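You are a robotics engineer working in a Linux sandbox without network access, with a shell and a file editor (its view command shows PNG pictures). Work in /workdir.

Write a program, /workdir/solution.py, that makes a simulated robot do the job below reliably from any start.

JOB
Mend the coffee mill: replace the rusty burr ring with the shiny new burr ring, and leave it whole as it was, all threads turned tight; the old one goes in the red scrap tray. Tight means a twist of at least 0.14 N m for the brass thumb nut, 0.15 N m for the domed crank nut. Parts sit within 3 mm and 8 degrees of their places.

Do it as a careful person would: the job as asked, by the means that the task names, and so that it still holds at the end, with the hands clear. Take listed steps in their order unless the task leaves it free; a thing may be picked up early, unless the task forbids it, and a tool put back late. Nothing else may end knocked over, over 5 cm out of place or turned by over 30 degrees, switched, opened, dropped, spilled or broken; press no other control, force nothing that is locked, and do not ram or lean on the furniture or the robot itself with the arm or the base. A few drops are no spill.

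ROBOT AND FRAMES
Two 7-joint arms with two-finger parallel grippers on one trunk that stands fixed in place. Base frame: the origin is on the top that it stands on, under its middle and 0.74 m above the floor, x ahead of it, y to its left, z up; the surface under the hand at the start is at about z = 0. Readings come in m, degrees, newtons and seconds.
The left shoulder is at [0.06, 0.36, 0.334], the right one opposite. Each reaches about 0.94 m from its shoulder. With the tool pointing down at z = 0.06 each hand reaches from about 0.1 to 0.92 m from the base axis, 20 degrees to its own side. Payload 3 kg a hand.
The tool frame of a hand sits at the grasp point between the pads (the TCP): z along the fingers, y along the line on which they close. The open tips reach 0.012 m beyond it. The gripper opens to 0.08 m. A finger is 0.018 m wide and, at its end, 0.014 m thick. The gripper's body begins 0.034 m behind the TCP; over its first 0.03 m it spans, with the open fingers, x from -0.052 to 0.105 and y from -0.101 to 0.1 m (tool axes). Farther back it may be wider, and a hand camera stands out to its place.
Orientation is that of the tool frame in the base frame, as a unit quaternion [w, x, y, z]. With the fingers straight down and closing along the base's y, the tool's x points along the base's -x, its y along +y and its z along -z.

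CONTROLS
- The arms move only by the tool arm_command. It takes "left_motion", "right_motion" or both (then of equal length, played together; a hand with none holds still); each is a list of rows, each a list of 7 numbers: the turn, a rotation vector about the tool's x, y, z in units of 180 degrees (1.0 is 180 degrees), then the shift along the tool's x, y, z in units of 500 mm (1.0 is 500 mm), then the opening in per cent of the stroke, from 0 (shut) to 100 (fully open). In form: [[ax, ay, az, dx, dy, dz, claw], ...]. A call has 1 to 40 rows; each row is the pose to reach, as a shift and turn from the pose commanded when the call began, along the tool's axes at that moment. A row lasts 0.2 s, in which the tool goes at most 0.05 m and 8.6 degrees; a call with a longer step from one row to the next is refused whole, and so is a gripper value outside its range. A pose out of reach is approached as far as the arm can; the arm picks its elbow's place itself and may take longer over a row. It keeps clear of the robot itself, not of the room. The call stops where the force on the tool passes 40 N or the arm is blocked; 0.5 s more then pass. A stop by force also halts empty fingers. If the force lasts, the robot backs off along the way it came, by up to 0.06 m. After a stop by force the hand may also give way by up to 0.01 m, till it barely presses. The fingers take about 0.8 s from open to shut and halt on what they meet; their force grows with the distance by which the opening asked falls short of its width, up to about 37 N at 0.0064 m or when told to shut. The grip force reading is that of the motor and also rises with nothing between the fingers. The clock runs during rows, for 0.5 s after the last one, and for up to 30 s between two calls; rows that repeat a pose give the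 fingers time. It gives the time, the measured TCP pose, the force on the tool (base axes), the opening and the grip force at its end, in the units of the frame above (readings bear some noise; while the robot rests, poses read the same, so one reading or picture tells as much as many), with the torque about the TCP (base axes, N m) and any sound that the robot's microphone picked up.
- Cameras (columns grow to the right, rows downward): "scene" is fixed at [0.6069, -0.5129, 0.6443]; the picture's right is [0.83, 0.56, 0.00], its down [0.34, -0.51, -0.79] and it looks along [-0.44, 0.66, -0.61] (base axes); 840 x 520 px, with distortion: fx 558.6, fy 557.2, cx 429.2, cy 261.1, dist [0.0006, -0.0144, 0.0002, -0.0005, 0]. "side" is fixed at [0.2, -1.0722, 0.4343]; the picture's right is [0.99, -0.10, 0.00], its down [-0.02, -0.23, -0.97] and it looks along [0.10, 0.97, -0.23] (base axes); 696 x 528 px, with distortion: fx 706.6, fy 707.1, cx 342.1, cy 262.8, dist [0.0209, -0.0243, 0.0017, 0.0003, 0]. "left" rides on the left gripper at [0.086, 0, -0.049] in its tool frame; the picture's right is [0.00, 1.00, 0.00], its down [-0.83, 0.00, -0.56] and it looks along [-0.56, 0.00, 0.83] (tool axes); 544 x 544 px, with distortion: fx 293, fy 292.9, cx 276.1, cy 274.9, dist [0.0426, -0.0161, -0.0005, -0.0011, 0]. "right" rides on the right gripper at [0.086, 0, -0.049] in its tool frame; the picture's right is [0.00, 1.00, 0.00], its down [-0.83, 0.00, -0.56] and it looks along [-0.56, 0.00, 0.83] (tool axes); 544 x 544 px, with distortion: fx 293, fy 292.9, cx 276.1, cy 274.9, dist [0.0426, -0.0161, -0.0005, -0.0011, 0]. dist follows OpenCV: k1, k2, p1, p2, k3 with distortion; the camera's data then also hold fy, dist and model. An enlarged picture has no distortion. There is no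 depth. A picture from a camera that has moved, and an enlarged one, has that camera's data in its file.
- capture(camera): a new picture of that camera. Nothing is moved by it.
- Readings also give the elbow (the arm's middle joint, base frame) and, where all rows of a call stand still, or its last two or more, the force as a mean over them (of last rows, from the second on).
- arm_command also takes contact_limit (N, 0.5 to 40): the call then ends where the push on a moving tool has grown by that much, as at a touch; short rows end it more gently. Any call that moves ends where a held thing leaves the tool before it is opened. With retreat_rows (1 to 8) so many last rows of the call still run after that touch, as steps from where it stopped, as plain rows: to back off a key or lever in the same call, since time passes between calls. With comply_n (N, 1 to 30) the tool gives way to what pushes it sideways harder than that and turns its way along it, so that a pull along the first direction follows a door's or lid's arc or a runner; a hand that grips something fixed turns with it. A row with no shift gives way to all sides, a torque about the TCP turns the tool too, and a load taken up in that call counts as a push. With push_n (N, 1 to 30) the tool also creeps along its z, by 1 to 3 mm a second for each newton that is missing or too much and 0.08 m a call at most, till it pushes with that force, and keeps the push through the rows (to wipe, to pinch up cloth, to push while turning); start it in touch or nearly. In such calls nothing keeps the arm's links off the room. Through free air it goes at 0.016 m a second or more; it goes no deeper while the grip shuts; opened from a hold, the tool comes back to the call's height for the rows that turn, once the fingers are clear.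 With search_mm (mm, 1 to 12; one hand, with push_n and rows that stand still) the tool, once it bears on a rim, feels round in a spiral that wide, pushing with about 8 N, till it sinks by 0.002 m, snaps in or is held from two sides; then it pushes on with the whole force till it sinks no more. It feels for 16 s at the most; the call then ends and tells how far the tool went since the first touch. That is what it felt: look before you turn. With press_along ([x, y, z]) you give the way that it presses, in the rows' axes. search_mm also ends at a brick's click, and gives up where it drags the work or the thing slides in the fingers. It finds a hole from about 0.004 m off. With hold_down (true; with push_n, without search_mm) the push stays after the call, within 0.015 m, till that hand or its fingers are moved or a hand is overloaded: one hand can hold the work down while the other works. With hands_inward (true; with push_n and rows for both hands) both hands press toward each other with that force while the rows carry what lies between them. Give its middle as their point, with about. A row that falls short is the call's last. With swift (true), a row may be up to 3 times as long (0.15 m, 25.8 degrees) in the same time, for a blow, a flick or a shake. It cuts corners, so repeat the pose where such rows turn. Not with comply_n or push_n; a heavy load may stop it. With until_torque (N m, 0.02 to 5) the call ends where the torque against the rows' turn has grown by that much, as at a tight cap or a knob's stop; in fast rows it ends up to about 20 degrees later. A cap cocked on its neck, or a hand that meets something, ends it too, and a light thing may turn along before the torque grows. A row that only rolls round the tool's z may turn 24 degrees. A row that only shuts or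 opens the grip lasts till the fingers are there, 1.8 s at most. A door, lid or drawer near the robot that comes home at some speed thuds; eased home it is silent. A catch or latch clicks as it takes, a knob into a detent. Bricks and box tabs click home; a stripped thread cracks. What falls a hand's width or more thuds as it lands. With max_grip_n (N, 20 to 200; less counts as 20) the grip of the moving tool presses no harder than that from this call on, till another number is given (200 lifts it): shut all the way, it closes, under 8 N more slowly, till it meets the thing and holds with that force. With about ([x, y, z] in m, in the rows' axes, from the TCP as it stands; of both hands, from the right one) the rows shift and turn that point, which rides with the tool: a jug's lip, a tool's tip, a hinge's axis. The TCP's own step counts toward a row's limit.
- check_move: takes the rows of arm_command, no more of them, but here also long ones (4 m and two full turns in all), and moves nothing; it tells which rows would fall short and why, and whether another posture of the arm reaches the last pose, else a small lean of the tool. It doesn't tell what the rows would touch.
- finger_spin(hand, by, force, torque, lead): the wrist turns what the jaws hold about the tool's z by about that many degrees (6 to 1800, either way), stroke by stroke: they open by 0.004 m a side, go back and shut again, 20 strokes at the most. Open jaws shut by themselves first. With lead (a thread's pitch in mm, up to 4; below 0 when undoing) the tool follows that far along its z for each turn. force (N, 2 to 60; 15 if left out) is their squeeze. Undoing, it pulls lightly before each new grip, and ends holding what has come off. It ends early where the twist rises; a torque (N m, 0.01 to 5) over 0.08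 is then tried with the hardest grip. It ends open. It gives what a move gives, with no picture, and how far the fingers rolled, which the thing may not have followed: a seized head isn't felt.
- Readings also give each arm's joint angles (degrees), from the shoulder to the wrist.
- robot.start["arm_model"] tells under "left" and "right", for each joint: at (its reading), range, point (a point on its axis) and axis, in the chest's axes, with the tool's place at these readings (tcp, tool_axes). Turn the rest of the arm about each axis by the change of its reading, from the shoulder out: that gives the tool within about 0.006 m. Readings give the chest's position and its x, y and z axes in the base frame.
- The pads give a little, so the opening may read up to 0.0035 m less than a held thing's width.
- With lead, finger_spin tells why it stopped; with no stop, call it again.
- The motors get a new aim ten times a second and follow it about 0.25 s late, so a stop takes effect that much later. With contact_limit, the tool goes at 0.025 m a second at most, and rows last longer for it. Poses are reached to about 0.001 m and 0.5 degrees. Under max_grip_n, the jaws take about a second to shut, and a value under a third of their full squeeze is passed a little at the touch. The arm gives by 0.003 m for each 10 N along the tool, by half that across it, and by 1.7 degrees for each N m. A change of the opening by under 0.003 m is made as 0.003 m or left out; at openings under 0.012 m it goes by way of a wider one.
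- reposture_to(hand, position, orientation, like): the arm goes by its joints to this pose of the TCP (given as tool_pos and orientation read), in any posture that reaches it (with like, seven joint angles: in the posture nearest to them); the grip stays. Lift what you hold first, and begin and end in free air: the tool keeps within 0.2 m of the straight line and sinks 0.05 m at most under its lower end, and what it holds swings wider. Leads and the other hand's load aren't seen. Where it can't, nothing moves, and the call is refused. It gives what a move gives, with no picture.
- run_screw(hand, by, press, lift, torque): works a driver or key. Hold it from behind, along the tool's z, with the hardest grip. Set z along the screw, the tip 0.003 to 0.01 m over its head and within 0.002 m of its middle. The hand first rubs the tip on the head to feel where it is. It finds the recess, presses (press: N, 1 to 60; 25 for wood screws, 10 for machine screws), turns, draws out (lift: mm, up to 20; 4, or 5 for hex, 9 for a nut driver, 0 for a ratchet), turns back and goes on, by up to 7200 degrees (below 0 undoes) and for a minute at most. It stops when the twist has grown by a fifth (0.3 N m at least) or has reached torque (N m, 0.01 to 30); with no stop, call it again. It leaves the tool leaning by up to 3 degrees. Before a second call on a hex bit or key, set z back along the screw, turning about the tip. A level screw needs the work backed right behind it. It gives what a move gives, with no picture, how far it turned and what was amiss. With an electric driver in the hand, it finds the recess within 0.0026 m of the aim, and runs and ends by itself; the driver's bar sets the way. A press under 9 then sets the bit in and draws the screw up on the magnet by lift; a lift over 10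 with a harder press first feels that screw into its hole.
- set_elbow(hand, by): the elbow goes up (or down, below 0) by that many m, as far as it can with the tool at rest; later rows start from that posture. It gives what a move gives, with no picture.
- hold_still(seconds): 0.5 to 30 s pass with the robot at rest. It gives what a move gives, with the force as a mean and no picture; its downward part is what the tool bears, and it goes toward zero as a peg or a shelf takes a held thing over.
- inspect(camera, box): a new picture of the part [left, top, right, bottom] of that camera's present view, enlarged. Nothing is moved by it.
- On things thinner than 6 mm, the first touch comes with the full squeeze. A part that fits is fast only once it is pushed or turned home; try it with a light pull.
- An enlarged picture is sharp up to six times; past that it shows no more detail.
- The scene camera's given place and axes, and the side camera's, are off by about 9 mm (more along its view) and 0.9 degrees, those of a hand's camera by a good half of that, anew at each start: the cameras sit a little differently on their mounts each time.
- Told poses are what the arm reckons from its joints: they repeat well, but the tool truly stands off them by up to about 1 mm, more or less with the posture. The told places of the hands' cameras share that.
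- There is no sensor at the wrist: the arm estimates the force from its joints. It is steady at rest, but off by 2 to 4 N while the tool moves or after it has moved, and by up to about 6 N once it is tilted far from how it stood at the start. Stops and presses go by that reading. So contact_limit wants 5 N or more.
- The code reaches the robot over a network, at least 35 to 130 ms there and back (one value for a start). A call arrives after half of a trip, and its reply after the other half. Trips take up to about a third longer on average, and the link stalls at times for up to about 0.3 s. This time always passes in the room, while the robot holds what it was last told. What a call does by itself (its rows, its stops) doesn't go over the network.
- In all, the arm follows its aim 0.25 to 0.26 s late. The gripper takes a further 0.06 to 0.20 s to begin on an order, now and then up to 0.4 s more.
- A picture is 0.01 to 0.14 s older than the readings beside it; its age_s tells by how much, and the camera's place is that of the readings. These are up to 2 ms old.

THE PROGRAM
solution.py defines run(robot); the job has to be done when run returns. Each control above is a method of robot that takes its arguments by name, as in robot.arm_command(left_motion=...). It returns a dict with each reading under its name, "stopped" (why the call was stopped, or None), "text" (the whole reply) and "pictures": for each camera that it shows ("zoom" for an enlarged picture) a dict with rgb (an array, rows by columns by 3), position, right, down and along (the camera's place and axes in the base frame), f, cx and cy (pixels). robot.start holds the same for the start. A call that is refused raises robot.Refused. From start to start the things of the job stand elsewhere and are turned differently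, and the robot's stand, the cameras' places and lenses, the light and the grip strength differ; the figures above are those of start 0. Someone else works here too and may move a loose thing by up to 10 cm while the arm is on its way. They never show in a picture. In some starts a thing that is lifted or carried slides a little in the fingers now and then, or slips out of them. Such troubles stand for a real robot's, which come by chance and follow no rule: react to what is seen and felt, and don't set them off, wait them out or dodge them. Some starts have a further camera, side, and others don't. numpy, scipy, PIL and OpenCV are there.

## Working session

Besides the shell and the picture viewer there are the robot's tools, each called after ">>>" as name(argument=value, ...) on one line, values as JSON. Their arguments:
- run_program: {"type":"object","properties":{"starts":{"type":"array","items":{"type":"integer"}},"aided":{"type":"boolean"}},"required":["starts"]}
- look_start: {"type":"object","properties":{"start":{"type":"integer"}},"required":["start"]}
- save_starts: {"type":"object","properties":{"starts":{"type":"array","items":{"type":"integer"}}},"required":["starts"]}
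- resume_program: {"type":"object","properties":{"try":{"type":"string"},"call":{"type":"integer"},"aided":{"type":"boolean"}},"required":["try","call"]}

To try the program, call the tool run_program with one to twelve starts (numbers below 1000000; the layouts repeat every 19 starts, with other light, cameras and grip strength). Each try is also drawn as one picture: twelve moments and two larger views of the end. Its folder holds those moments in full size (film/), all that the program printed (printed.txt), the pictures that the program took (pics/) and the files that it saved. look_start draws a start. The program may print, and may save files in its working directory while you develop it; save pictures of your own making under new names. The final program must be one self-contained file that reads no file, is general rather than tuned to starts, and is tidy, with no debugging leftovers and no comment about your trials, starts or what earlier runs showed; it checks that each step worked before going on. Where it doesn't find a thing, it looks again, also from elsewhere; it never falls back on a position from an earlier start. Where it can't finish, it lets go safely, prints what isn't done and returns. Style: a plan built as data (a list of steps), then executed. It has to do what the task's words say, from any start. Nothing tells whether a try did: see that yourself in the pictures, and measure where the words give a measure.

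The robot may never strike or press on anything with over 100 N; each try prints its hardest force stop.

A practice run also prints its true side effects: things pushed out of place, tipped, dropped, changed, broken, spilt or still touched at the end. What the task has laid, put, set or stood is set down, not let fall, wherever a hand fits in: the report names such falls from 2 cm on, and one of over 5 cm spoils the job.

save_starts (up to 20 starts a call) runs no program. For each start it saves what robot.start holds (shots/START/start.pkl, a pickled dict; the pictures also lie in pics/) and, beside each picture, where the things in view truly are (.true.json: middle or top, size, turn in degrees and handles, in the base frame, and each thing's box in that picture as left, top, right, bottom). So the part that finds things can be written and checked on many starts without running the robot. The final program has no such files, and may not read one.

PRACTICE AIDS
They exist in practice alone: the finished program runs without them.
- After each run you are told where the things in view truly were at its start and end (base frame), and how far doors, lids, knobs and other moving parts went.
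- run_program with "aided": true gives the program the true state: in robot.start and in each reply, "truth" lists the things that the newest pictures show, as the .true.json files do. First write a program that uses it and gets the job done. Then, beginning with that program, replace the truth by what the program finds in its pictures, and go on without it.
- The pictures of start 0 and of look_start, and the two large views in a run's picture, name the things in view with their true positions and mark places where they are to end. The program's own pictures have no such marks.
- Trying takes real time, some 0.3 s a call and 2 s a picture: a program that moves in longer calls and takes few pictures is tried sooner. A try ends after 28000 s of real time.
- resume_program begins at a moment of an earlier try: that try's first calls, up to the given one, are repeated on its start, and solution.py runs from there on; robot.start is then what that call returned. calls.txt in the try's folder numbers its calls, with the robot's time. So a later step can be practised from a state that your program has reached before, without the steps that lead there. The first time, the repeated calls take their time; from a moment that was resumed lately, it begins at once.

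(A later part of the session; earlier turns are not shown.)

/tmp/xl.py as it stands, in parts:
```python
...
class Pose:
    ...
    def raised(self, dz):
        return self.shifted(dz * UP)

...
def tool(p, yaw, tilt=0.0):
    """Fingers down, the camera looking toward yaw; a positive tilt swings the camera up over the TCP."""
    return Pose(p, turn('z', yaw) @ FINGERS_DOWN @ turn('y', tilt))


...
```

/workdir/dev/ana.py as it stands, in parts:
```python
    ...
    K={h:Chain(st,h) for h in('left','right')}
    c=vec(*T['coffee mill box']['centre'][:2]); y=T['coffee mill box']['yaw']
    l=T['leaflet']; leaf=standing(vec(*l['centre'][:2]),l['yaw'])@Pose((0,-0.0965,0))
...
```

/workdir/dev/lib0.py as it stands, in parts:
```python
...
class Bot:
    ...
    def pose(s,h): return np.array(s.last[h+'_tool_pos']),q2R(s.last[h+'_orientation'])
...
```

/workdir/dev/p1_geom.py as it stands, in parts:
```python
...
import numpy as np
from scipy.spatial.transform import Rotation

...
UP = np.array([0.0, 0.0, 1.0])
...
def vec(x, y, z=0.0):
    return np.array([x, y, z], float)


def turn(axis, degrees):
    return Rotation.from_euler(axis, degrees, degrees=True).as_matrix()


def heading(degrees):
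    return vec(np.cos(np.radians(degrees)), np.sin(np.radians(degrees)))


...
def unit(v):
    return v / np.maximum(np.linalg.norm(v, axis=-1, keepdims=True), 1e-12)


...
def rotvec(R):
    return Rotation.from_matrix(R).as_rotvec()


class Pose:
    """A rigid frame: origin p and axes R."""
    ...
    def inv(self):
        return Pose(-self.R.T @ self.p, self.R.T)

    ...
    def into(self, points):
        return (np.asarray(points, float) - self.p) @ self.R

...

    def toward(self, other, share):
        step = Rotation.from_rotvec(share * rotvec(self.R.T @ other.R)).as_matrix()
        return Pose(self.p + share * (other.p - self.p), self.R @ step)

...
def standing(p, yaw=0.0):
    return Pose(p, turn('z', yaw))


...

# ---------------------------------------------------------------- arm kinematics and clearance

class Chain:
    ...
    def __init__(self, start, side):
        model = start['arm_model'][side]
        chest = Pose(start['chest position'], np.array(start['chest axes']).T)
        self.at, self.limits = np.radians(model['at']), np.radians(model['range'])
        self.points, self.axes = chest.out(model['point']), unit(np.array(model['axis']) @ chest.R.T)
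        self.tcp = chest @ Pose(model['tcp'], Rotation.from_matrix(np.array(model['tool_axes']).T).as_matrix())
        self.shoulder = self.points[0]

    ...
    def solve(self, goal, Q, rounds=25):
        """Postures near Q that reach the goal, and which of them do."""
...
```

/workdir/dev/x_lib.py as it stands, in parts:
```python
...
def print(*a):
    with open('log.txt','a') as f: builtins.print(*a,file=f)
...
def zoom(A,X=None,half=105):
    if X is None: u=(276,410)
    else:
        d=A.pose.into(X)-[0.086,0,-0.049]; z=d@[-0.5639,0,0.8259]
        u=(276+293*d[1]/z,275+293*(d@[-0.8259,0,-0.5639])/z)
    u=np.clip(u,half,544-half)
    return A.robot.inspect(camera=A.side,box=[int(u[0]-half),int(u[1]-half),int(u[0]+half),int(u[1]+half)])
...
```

View /tmp/m.png

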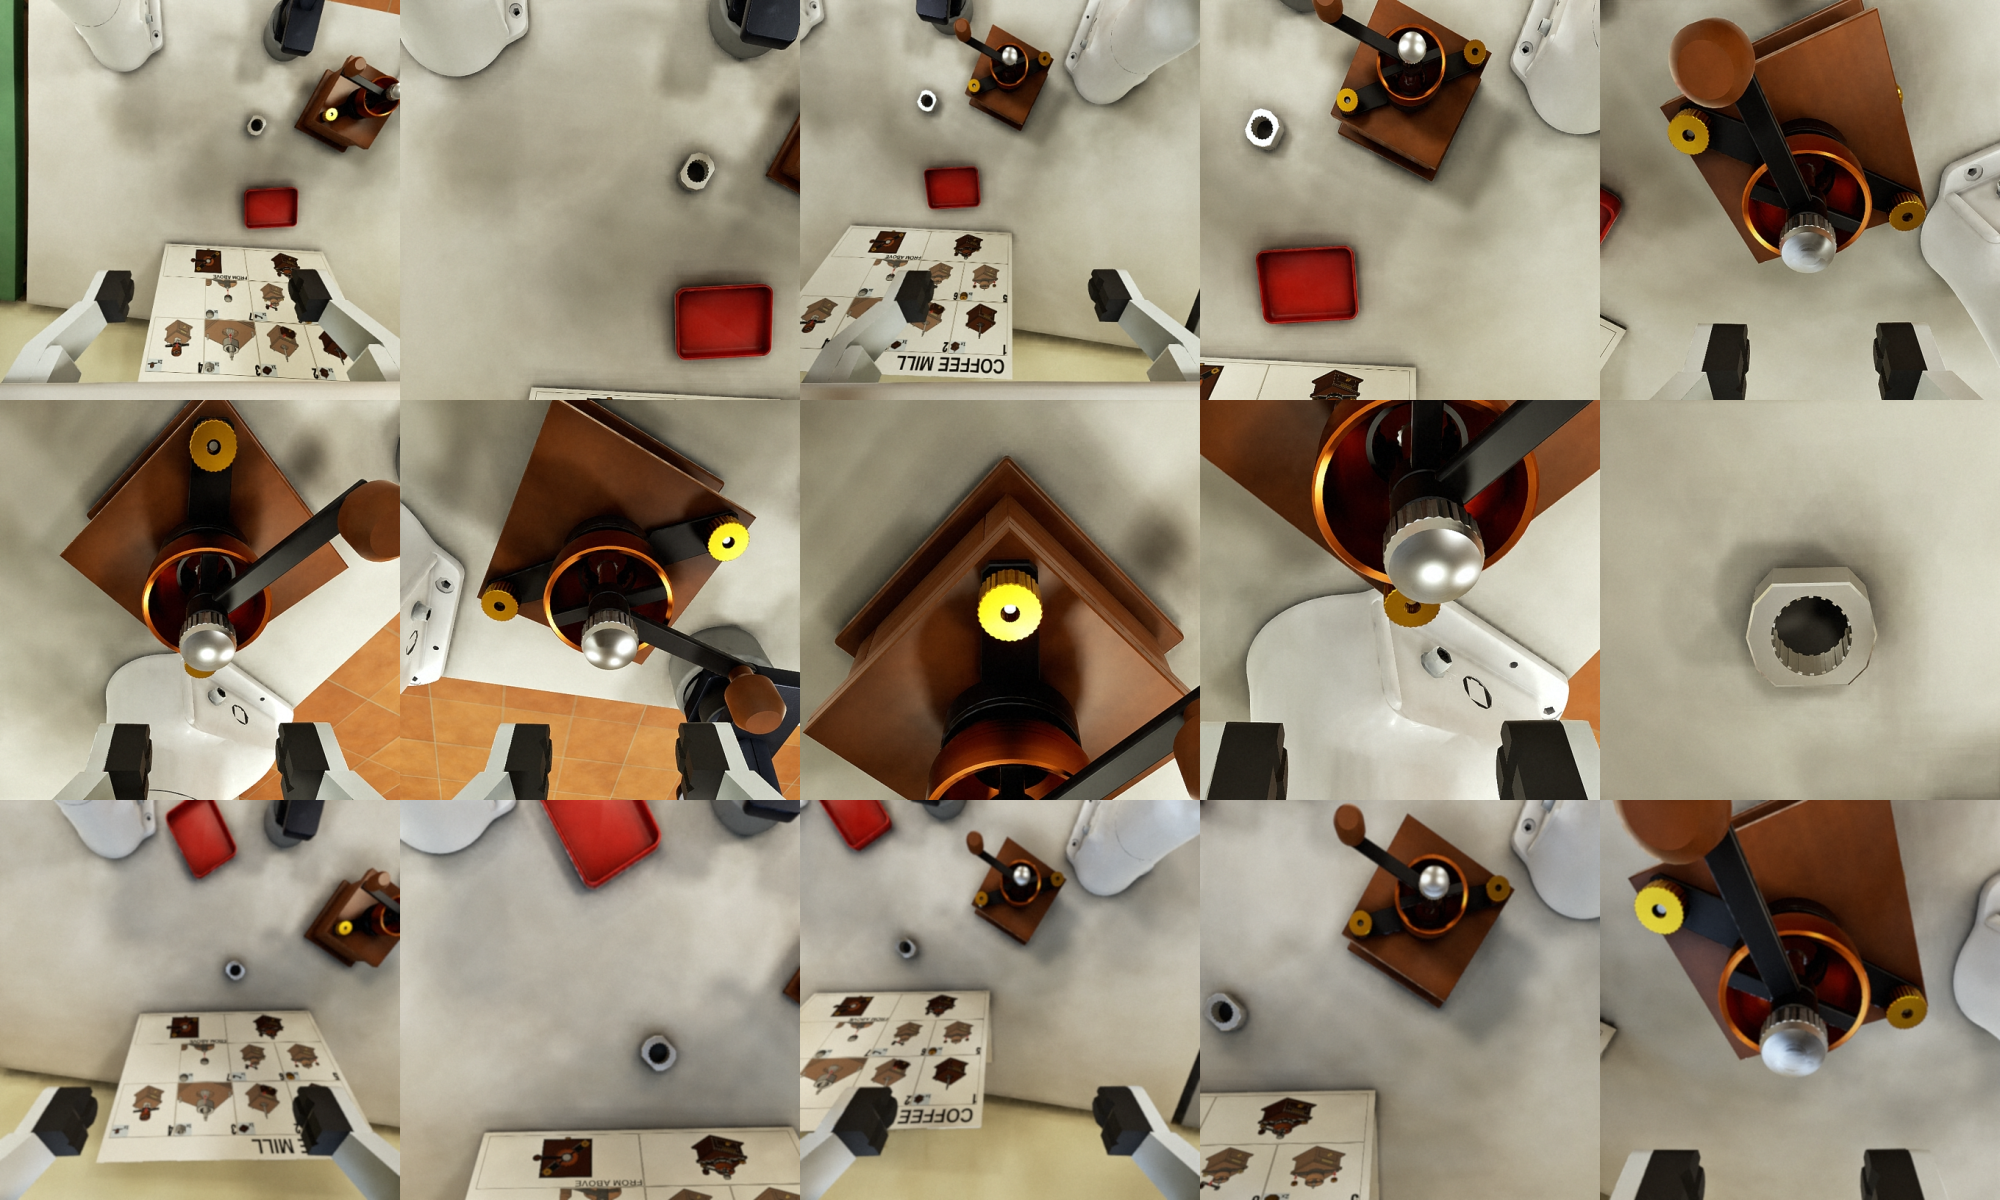

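```bash
cd /workdir; python3 - <<'EOF'
s=open('dev/p1_geom.py').read()
i=s.index('# ---------------------------------------------------------------- arm kinematics')
head=s[:i].replace("from scipy.spatial.transform import Rotation","from scipy.spatial import ConvexHull\nfrom scipy.spatial.transform import Rotation")
head=head.replace('''    def toward(self''','''    def nudged(self, twist):
        """Shifted and turned (a rotation vector) along its own axes."""
        return self @ Pose(twist[:3], Rotation.from_rotvec(twist[3:]).as_matrix())

    def toward(self''')
open('dev/a1_frames.py','w').write(head.rstrip()+'\n')
EOF
cat > dev/a2_shapes.py <<'EOF'


# ---------------------------------------------------------------- shapes of the things

class Shape:
    """Convex pieces (corners, planes) and the edges that a picture can show (two ends, two face normals)."""

    def __init__(self, pieces=(), edges=()):
        self.pieces, self.edges = list(pieces), np.reshape(edges, (-1, 4, 3))

    def __add__(self, other):
        return Shape(self.pieces + other.pieces, np.concatenate([self.edges, other.edges]))

    def placed(self, pose):
        pieces = []
        for corners, planes in self.pieces:
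            normals = planes[:, :3] @ pose.R.T
            pieces.append((pose.out(corners), np.c_[normals, planes[:, 3] - normals @ pose.p]))
        return Shape(pieces, np.concatenate([pose.out(self.edges[:, :2]), self.edges[:, 2:] @ pose.R.T], 1))

    def at(self, x, y, z=0.0):
        return self.placed(Pose((x, y, z)))

    def plain(self):
        """The same bulk, with no edges to match."""
        return Shape(self.pieces)

    @property
    def corners(self):
        return np.concatenate([corners for corners, _ in self.pieces])

    def distance(self, points):
        """A lower bound of the distance from each point."""
        nearest = np.full(points.shape[:-1], np.inf)
        for _, planes in self.pieces:
            nearest = np.minimum(nearest, (points @ planes[:, :3].T + planes[:, 3]).max(-1))
        return nearest

    def hides(self, points, eye):
        hidden = np.zeros(len(points), bool)
        for _, planes in self.pieces:
            near = points @ planes[:, :3].T + planes[:, 3] + 2e-4
            rise = planes[:, :3] @ eye + planes[:, 3] - near
            crossing = -near / np.where(np.abs(rise) < 1e-9, 1e-9, rise)
            enters = np.where(rise < 0, crossing, 0).max(1, initial=0)
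            hidden |= enters < np.where(rise >= 0, crossing, 1).min(1, initial=1)
        return hidden


def solid(corners):
    hull = ConvexHull(corners)
    normals = hull.equations[:, :3]
    edges = [[*hull.points[np.delete(hull.simplices[face], k)], normals[face], normals[other]]
             for face in range(len(normals)) for k, other in enumerate(hull.neighbors[face])
             if other > face and normals[face] @ normals[other] < 0.99999]
    return Shape([(hull.points[hull.vertices], np.unique(hull.equations.round(7), axis=0))], edges)


def layer(outline, z):
    return np.c_[outline, np.full(len(outline), z)]


def prism(outline, low, high):
    return solid(np.r_[layer(outline, low), layer(outline, high)])


def disc(radius, sides=32):
    return np.array([radius * heading(360 * i / sides)[:2] for i in range(sides)])


def oblong(length, width):
    return np.array([(1, 1), (-1, 1), (-1, -1), (1, -1)]) * [length / 2, width / 2]


def lathe(*profile, sides=32):
    """A convex body of revolution from (radius, height) pairs."""
    return solid(np.concatenate([layer(disc(radius, sides), z) for radius, z in profile]))


def mark(outline, z):
    """The rim of a hole or hollow in a level face."""
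    points = layer(outline, z)
    return Shape(edges=[[a, b, UP, -UP] for a, b in zip(points, np.roll(points, -1, 0))])


def mirrored(quarter):
    quarter = np.array(quarter)
    half = np.r_[quarter, quarter[::-1] * [-1, 1]]
    return np.r_[half, -half]


STUD_REACH, STUD_BEARING, PLATE_TOP = 0.068, 45.0, 0.090
STUDS = [STUD_REACH * heading(STUD_BEARING + half_turn) for half_turn in (0, 180)]

RING_OUTLINE = mirrored([(0.023, 0.0), (0.0199, 0.0115), (0.0133, 0.018)])
RING = prism(RING_OUTLINE, 0, 0.022) + mark(disc(0.0145), 0.022)
THUMB_NUT = lathe((0.007, 0), (0.007, 0.005)) + lathe((0.0108, 0.004), (0.0108, 0.016)) + mark(disc(0.0033, 16), 0.016)
DOME_NUT = lathe((0.0118, 0), (0.0118, 0.012), (0.008, 0.017), (0.003, 0.019))
CRANK = (lathe((0.01, 0), (0.01, 0.014)) + prism(oblong(0.079, 0.012), 0.009, 0.013).at(0.0395, 0) +
         lathe((0.009, 0.013), (0.012, 0.02), (0.012, 0.03), (0.008, 0.037)).at(0.079, 0) + mark(oblong(0.008, 0.008), 0.014))
HOPPER = (prism(oblong(0.158, 0.022), 0, 0.005) + lathe((0.027, 0.005), (0.027, 0.022)) +
          lathe((0.024, 0.022), (0.032, 0.05), (0.032, 0.056), sides=48) + mark(disc(0.029, 48), 0.056) +
          mark(disc(0.004, 16), 0.005).at(STUD_REACH, 0) + mark(disc(0.004, 16), 0.005).at(-STUD_REACH, 0))
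BOX = (prism(oblong(0.136, 0.136), 0, 0.008) + prism(oblong(0.116, 0.116), 0, 0.086) +
       prism(oblong(0.128, 0.128), 0.082, PLATE_TOP) + prism(oblong(0.016, 0.02), 0.023, 0.04).at(0, -0.066).plain() +
       lathe((0.005, 0.1), (0.005, 0.147), sides=16) + prism(oblong(0.007, 0.007), 0.146, 0.161) +
       lathe((0.003, 0.16), (0.003, 0.174), sides=16) +
       sum((lathe((0.003, 0.089), (0.003, 0.108), sides=16).at(*stud) for stud in STUDS), Shape()))
TRAY = prism(oblong(0.13, 0.1), 0, 0.022)


def finger_shape(width):
    """Both fingers in the tool frame."""
    pad = prism(oblong(0.018, 0.0095), -0.008, 0.012).at(0, 0.00475)
    back = prism(oblong(0.018, 0.0045), -0.008, 0.012).at(0, 0.01175)
    stem = solid(np.r_[layer(oblong(0.018, 0.008) + [0, 0.01], -0.007), layer(oblong(0.022, 0.014) + [0, 0.026], -0.04)])
    finger = (pad + back + stem.plain()).at(0, width / 2)
    return finger + finger.placed(standing(np.zeros(3), 180))
EOF
cat > dev/a3_sight.py <<'EOF'


# ---------------------------------------------------------------- matching shapes to pictures

LENS_DIP = 34.23
NOMINAL_MOUNT = Pose((0.0861, 0, -0.0497), turn('y', -LENS_DIP) @ turn('z', 90))
MOUNT_PLAY = np.array([0.004, 0.004, 0.007, 0.01, 0.01, 0.01])
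ON_TABLE = np.array([0.02, 0.02, 0, 0, 0, 0.3])


class View:
    """An undistorted picture of the hand camera, with the tool pose and the fingers at that moment."""

    def __init__(self, picture, width, mount):
        self.image = picture['rgb'].astype(np.float32)
        self.f, self.centre = picture['f'], np.array([picture['cx'], picture['cy']])
        axes = Rotation.from_matrix(np.array([picture['right'], picture['down'], picture['along']]).T).as_matrix()
        self.tool = Pose(picture['position'], axes) @ NOMINAL_MOUNT.inv()
        self.fingers, self.mount = finger_shape(width).placed(self.tool), mount
        self.soft = cv2.GaussianBlur(16 * np.sqrt(self.image + 6), (0, 0), 1.0)

    @property
    def camera(self):
        return self.tool @ self.mount

    def pixels(self, points, camera=None):
        local = (camera or self.camera).into(points)
        return self.centre + self.f * local[..., :2] / np.maximum(local[..., 2:], 1e-3)

    def holds(self, pixels, border=3):
        return ((pixels > border) & (pixels < np.array(self.image.shape[1::-1]) - 1 - border)).all(-1)

    def outline(self, shape, others=Shape(), spacing=6.0):
        """Points along the edges of a placed shape that show here, and the directions across them in the picture."""
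        eye = self.camera.p
        a, b, first, second = shape.edges.transpose(1, 0, 2)
        front = [((eye - a) * normal).sum(1) > 0 for normal in (first, second)]
        shown = (front[0] != front[1]) | (front[0] & ((first * second).sum(1) < 0.5))
        a, b = a[shown], b[shown]
        span = self.pixels(b) - self.pixels(a)
        ends = np.cumsum(np.minimum(np.linalg.norm(span, axis=1), 2000) + 1e-9)
        along = np.arange(spacing / 2, ends[-1] if len(ends) else 0, spacing)
        edge = np.searchsorted(ends, along)
        share = (ends[edge] - along) / np.diff(ends, prepend=0)[edge]
        points, across = a[edge] + share[:, None] * (b - a)[edge], unit(span[edge, ::-1] * [1, -1])
        inside = self.holds(self.pixels(points))
        points, across = points[inside], across[inside]
        seen = ~(shape + others + self.fingers).hides(points, eye)
        return points[seen], across[seen]

    def edge_offsets(self, pixels, across, reach):
        """For each pixel: how far across the likeliest edge lies, and how sure (0 to 1) that edge is."""
        steps = np.arange(-np.ceil(reach) - 2, np.ceil(reach) + 3)
        line = pixels[:, None] + steps[:, None] * across[:, None]
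        profile = 0
        for side in (-2, 0, 2):
            at = (line + side * (across[:, ::-1] * [1, -1])[:, None]).astype(np.float32)
            profile = profile + cv2.remap(self.soft, at, None, cv2.INTER_LINEAR, borderMode=cv2.BORDER_REPLICATE) / 3
        slope = np.linalg.norm(profile[:, 2:] - profile[:, :-2], axis=2) / 2
        before, here, after = slope[:, :-2], slope[:, 1:-1], slope[:, 2:]
        sure = np.where((here >= before) & (here > after), here ** 2 / (here ** 2 + 36), 0)
        rows = np.arange(len(pixels))
        best = (sure * here ** 0.3 * np.exp(-0.5 * (steps[2:-2] / (0.7 * reach)) ** 2)).argmax(1)
        before, here, after = before[rows, best], here[rows, best], after[rows, best]
        return steps[2:-2][best] + 0.5 * (after - before) / np.maximum(2 * here - before - after, 1e-6), sure[rows, best]


def match(views, shape, pose, freedom, reach, others=Shape(), mount_play=np.zeros(6)):
    """Moves a shape (and, given mount_play, the camera on the hand) till its edges lie on those of the pictures.

    freedom is the expected error of the pose along and about its own axes, reach how far off (m) an edge may be at
    first. Gives the pose and the share of the shape's edges that the pictures bear out.
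    """
    spread, mount = np.r_[freedom, mount_play], views[0].mount
    free, state, support = np.flatnonzero(spread), np.zeros(12), 0.0
    for gap in np.r_[np.geomspace(reach, 0.0006, 7), 0.0005, 0.0005]:
        now = pose.nudged(state[:6])
        slopes, misses, weights, borne = [], [], [], []
        for view in views:
            view.mount = mount.nudged(state[6:])
            targets = [(shape.placed(now), True)] + [(view.fingers, False)] * bool(mount_play.any())
            for target, loose in targets:
                points, across = view.outline(target, others)
                if not len(points):
                    continue
                pixels = view.pixels(points)
                span = max(2.5, gap * view.f / np.median(np.linalg.norm(points - view.camera.p, axis=1)))
                offset, sure = view.edge_offsets(pixels, across, span)
                columns = []
                for trial in state + 1e-5 * np.eye(12)[free]:
                    moved = pose.nudged(trial[:6]).out(now.into(points)) if loose else points
                    columns.append(((view.pixels(moved, view.tool @ mount.nudged(trial[6:])) - pixels) * across).sum(1) / 1e-5)
                slopes.append(np.transpose(columns) / span)
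                misses.append(offset / span)
                weights.append(sure)
                borne.extend(sure * (np.abs(offset) < 0.6 * span) if loose else [])
        if len(borne) < 12:
            return now, 0.0
        slopes, misses, weights, step = np.concatenate(slopes), np.concatenate(misses), np.concatenate(weights), np.zeros(len(free))
        for _ in range(4):
            weighted = slopes.T * weights / (1 + ((misses - slopes @ step) / 0.35) ** 2)
            step = np.linalg.solve(weighted @ slopes + np.diag(spread[free] ** -2.0),
                                   weighted @ misses - state[free] / spread[free] ** 2)
        state[free] += step
        support = float(np.mean(borne))
    for view in views:
        view.mount = mount.nudged(state[6:])
    return pose.nudged(state[:6]), support
EOF
cat > dev/vlib.py <<'EOF'
import glob,json,pickle,time,os
for _f in sorted(glob.glob('/workdir/dev/a[0-9]_*.py')): exec(compile(open(_f).read(),_f,'exec'))
def load_views(f,tags=None):
    out=[]
    for v in pickle.load(open(f,'rb')):
        if tags and v['tag'] not in tags: continue
        p=dict(v['pic'])
        if 'dist' in p:
            p['rgb']=cv2.undistort(p['rgb'],np.array([[p['f'],0,p['cx']],[0,p['fy'],p['cy']],[0,0,1]]),np.array(p['dist']))
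        w=View(p,v['width'],NOMINAL_MOUNT); w.tag=v['tag']; w.truth=v.get('truth',[]); out.append(w)
    return out
def png_view(f,width,mount=NOMINAL_MOUNT):
    p=json.load(open(f.replace('.png','.json'))); p['rgb']=cv2.imread(f)[...,::-1].copy()
    if 'dist' in p: p['rgb']=cv2.undistort(p['rgb'],np.array([[p['f'],0,p['cx']],[0,p['fy'],p['cy']],[0,0,1]]),np.array(p['dist']))
    return View(p,width,mount)
def overlay(view,shapes,scale=1.5,gamma=0.7):
    im=cv2.resize((255*(view.image/255)**gamma).astype(np.uint8)[...,::-1],None,fx=scale,fy=scale,interpolation=cv2.INTER_CUBIC).copy()
    allS=sum(shapes,Shape())
    for s in shapes:
        pts,_=view.outline(s,allS,spacing=4)
        for u in view.pixels(pts): cv2.circle(im,(int(round(((u[0]+.5)*scale-.5)*16)),int(round(((u[1]+.5)*scale-.5)*16))),12,(0,255,0),-1,cv2.LINE_AA,4)
    return im
def sheet(ims,cols,f='/tmp/m.png'):
    ims=list(ims)+[np.zeros_like(ims[0])]*(-len(ims)%cols)
    cv2.imwrite(f,np.vstack([np.hstack(ims[i:i+cols]) for i in range(0,len(ims),cols)]))
def ortho(view,pose,half,n=700,grid=0.005,gamma=0.7):
    g=(np.arange(n)-n/2)*2*half/n; X,Y=np.meshgrid(g,-g); P=pose.out(np.stack([X,Y,0*X],-1))
    im=cv2.remap((255*(view.image/255)**gamma).astype(np.uint8)[...,::-1],view.pixels(P).astype(np.float32),None,cv2.INTER_CUBIC).copy()
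    k=int(half/grid)
    for i in range(-k,k+1):
        u=int(round(n/2+i*grid*n/2/half))
        for j in range(-k,k+1): cv2.circle(im,(u,int(round(n/2+j*grid*n/2/half))),2 if i*j==0 else 1,(0,255,0),-1)
        if i%2==0: cv2.putText(im,f'{i*grid*1000:.0f}',(u-8,12),0,0.4,(255,255,0),1)
    return im
def mill_truth(views):
    for v in views:
        for t in v.truth:
            if t['name']=='coffee mill box': return standing(vec(*t['centre'][:2]),t['yaw'])
def mdesc(m):
    d=NOMINAL_MOUNT.inv()@m; return f'{(d.p*1000).round(2)} {np.degrees(rotvec(d.R)).round(2)}'
def whole():
    return BOX+HOPPER.placed(standing(0.09*UP,45))+THUMB_NUT.at(*STUDS[0][:2],0.095)+THUMB_NUT.at(*STUDS[1][:2],0.095)+CRANK.at(0,0,0.147)+DOME_NUT.at(0,0,0.161)
EOF
python3 - <<'EOF'
exec(open('/workdir/dev/vlib.py').read())
print(NOMINAL_MOUNT.R.T)
V=load_views('/workdir/runs/017_start10/views.pkl',['cal','nut','surveyzoom']); T=mill_truth(V); M=whole()
t=time.time(); P,s=match(V,M,T,ON_TABLE,0.01,mount_play=MOUNT_PLAY); print(P.p,P.yaw,s,mdesc(V[0].mount),time.time()-t)
P,s=match(V,M,P,ON_TABLE,0.003,mount_play=MOUNT_PLAY); print(P.p,P.yaw,s,mdesc(V[0].mount),T.p,T.yaw)
sheet([overlay(v,[M.placed(P),v.fingers]) for v in (V[2],V[4],V[5],V[6])],2)
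EOF
```

```text
[[ 1.83583405e-16  1.00000000e+00  1.24903723e-16]
 [-8.26786155e-01  2.22044605e-16 -5.62516359e-01]
 [-5.62516359e-01  0.00000000e+00  8.26786155e-01]]
[0.13711155 0.14962441 0.        ] -106.47669365267372 0.5683148503303528 [ -3.53   0.97 -13.07] [ 0.69 -0.21  0.23] 0.8187272548675537
[0.13705371 0.14962439 0.        ] -106.52641223192988 0.5705657601356506 [ -3.39   1.11 -13.1 ] [ 0.74 -0.25  0.28] [0.136 0.149 0.   ] -106.99999999999999
```

View /tmp/m.png

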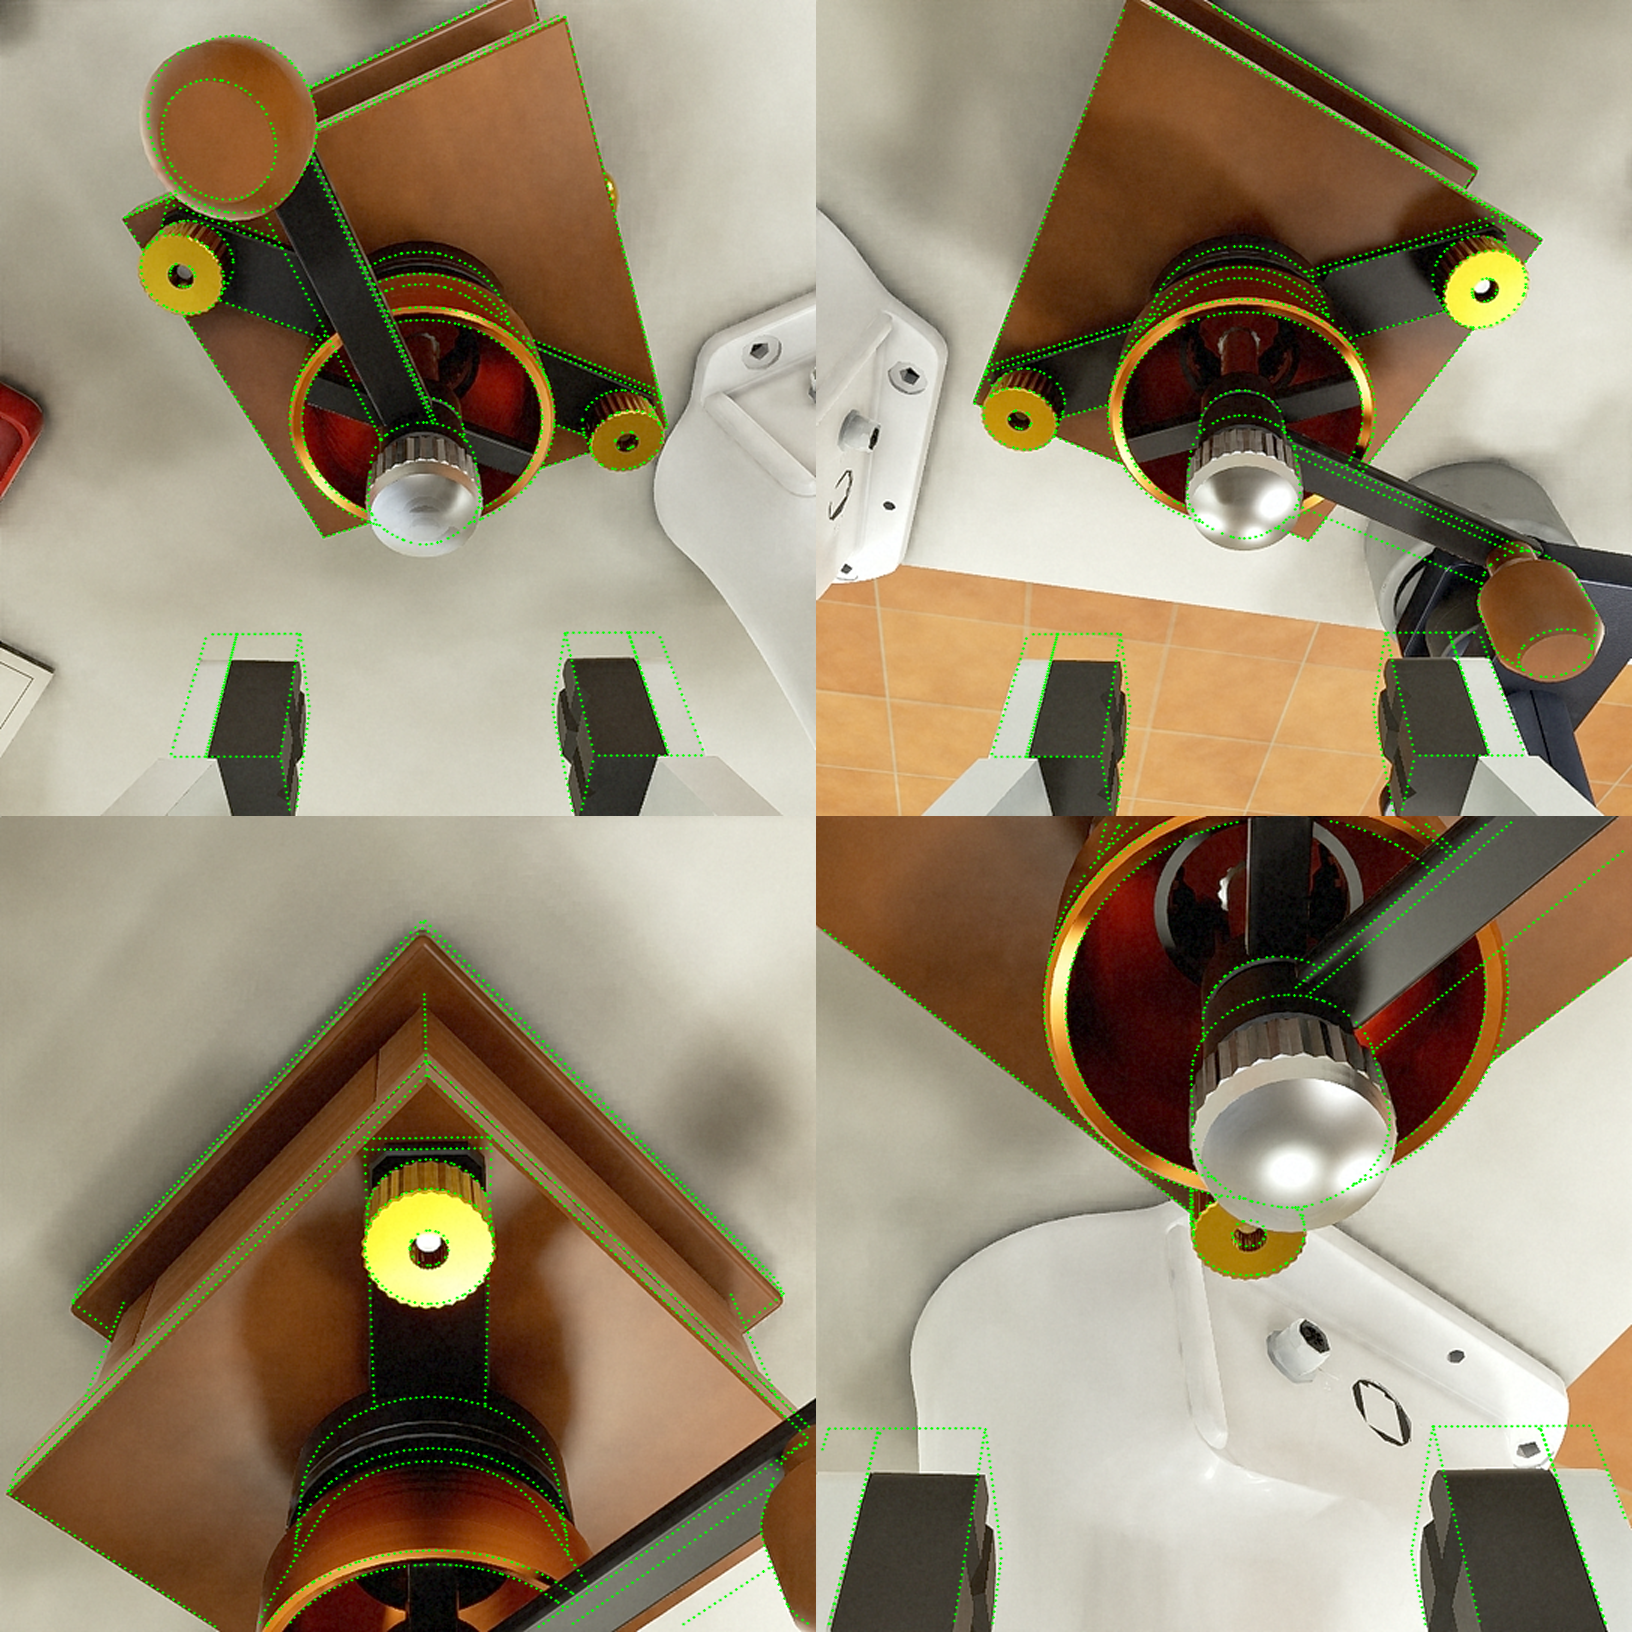

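```bash
cd /workdir; ls runs/015_start3/pics/*.png runs/009_start3/pics/*.png runs/008_start3/pics/*.png runs/012_start3/pics/*.png| xargs -n1 basename | tr '\n' ' '; cat > /tmp/c3.py <<'EOF'
exec(open('/workdir/dev/vlib.py').read())
Z=sorted(glob.glob('/workdir/runs/015_start3/pics/*zoom.png'))
V=[png_view(f'/workdir/runs/014_start3/pics/{n}_zoom.png',0.08) for n in (138,140,142)]+[png_view(f,0.05) for f in Z[:2]]
M=BOX+RING.at(0,0,0.082)
fs=finger_shape
for v in V: v.fingers=v.fingers.plain()
P=standing(vec(0.2745,0.171),-64)
for r in (0.01,0.003,0.002):
    P,s=match(V,M,P,ON_TABLE,r,mount_play=MOUNT_PLAY); print(P.p,P.yaw,s,mdesc(V[0].mount))
pickle.dump((V[0].mount.p,V[0].mount.R,P.p,P.R),open('/tmp/m3.pkl','wb'))
mt=V[0].mount
W=[png_view(Z[3],0.0358,mt),png_view(Z[6],0.05,mt),png_view(Z[7],0.05,mt),png_view(Z[9],0.0,mt)]
sheet([overlay(V[0],[M.placed(P)],1.29)[:700,:700],overlay(V[4],[M.placed(P),fs(0.05).placed(V[4].tool)],1.29)[:700,:700],
 ortho(W[0],P.raised(0.104),0.03),ortho(W[1],P.raised(0.09),0.03),ortho(W[2],standing(vec(0.262,-0.001,0.022),11),0.03),ortho(W[3],W[3].tool@Pose((0.009,0,0),turn('y',90)),0.03)],3)
EOF
python3 /tmp/c3.py
```

```text
000_left.png 000_right.png 000_scene.png 000_side.png 017_zoom.png 020_zoom.png 024_zoom.png 031_zoom.png 033_side.png 034_zoom.png 037_zoom.png 039_zoom.png 042_zoom.png 047_zoom.png 052_zoom.png 071_zoom.png 076_zoom.png 083_zoom.png 087_zoom.png 103_zoom.png 107_zoom.png 114_zoom.png 118_zoom.png 121_zoom.png 124_zoom.png 145_scene.png 150_zoom.png 152_zoom.png 154_zoom.png 156_zoom.png 159_zoom.png 164_right.png 169_zoom.png 173_zoom.png 177_zoom.png 179_zoom.png 181_zoom.png 187_zoom.png 189_zoom.png 191_zoom.png 199_zoom.png 201_zoom.png [0.27466709 0.17115303 0.        ] -63.839120186500416 0.7278517484664917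 [-3.62 -2.96  1.21] [-0.4   0.24  0.39]
[0.27458143 0.17116147 0.        ] -63.91561388765158 0.7515599727630615 [-3.62 -3.02  1.19] [-0.4   0.24  0.47]
[0.27456416 0.17116716 0.        ] -63.929126184572446 0.7547794580459595 [-3.62 -3.04  1.19] [-0.4   0.24  0.48]
```

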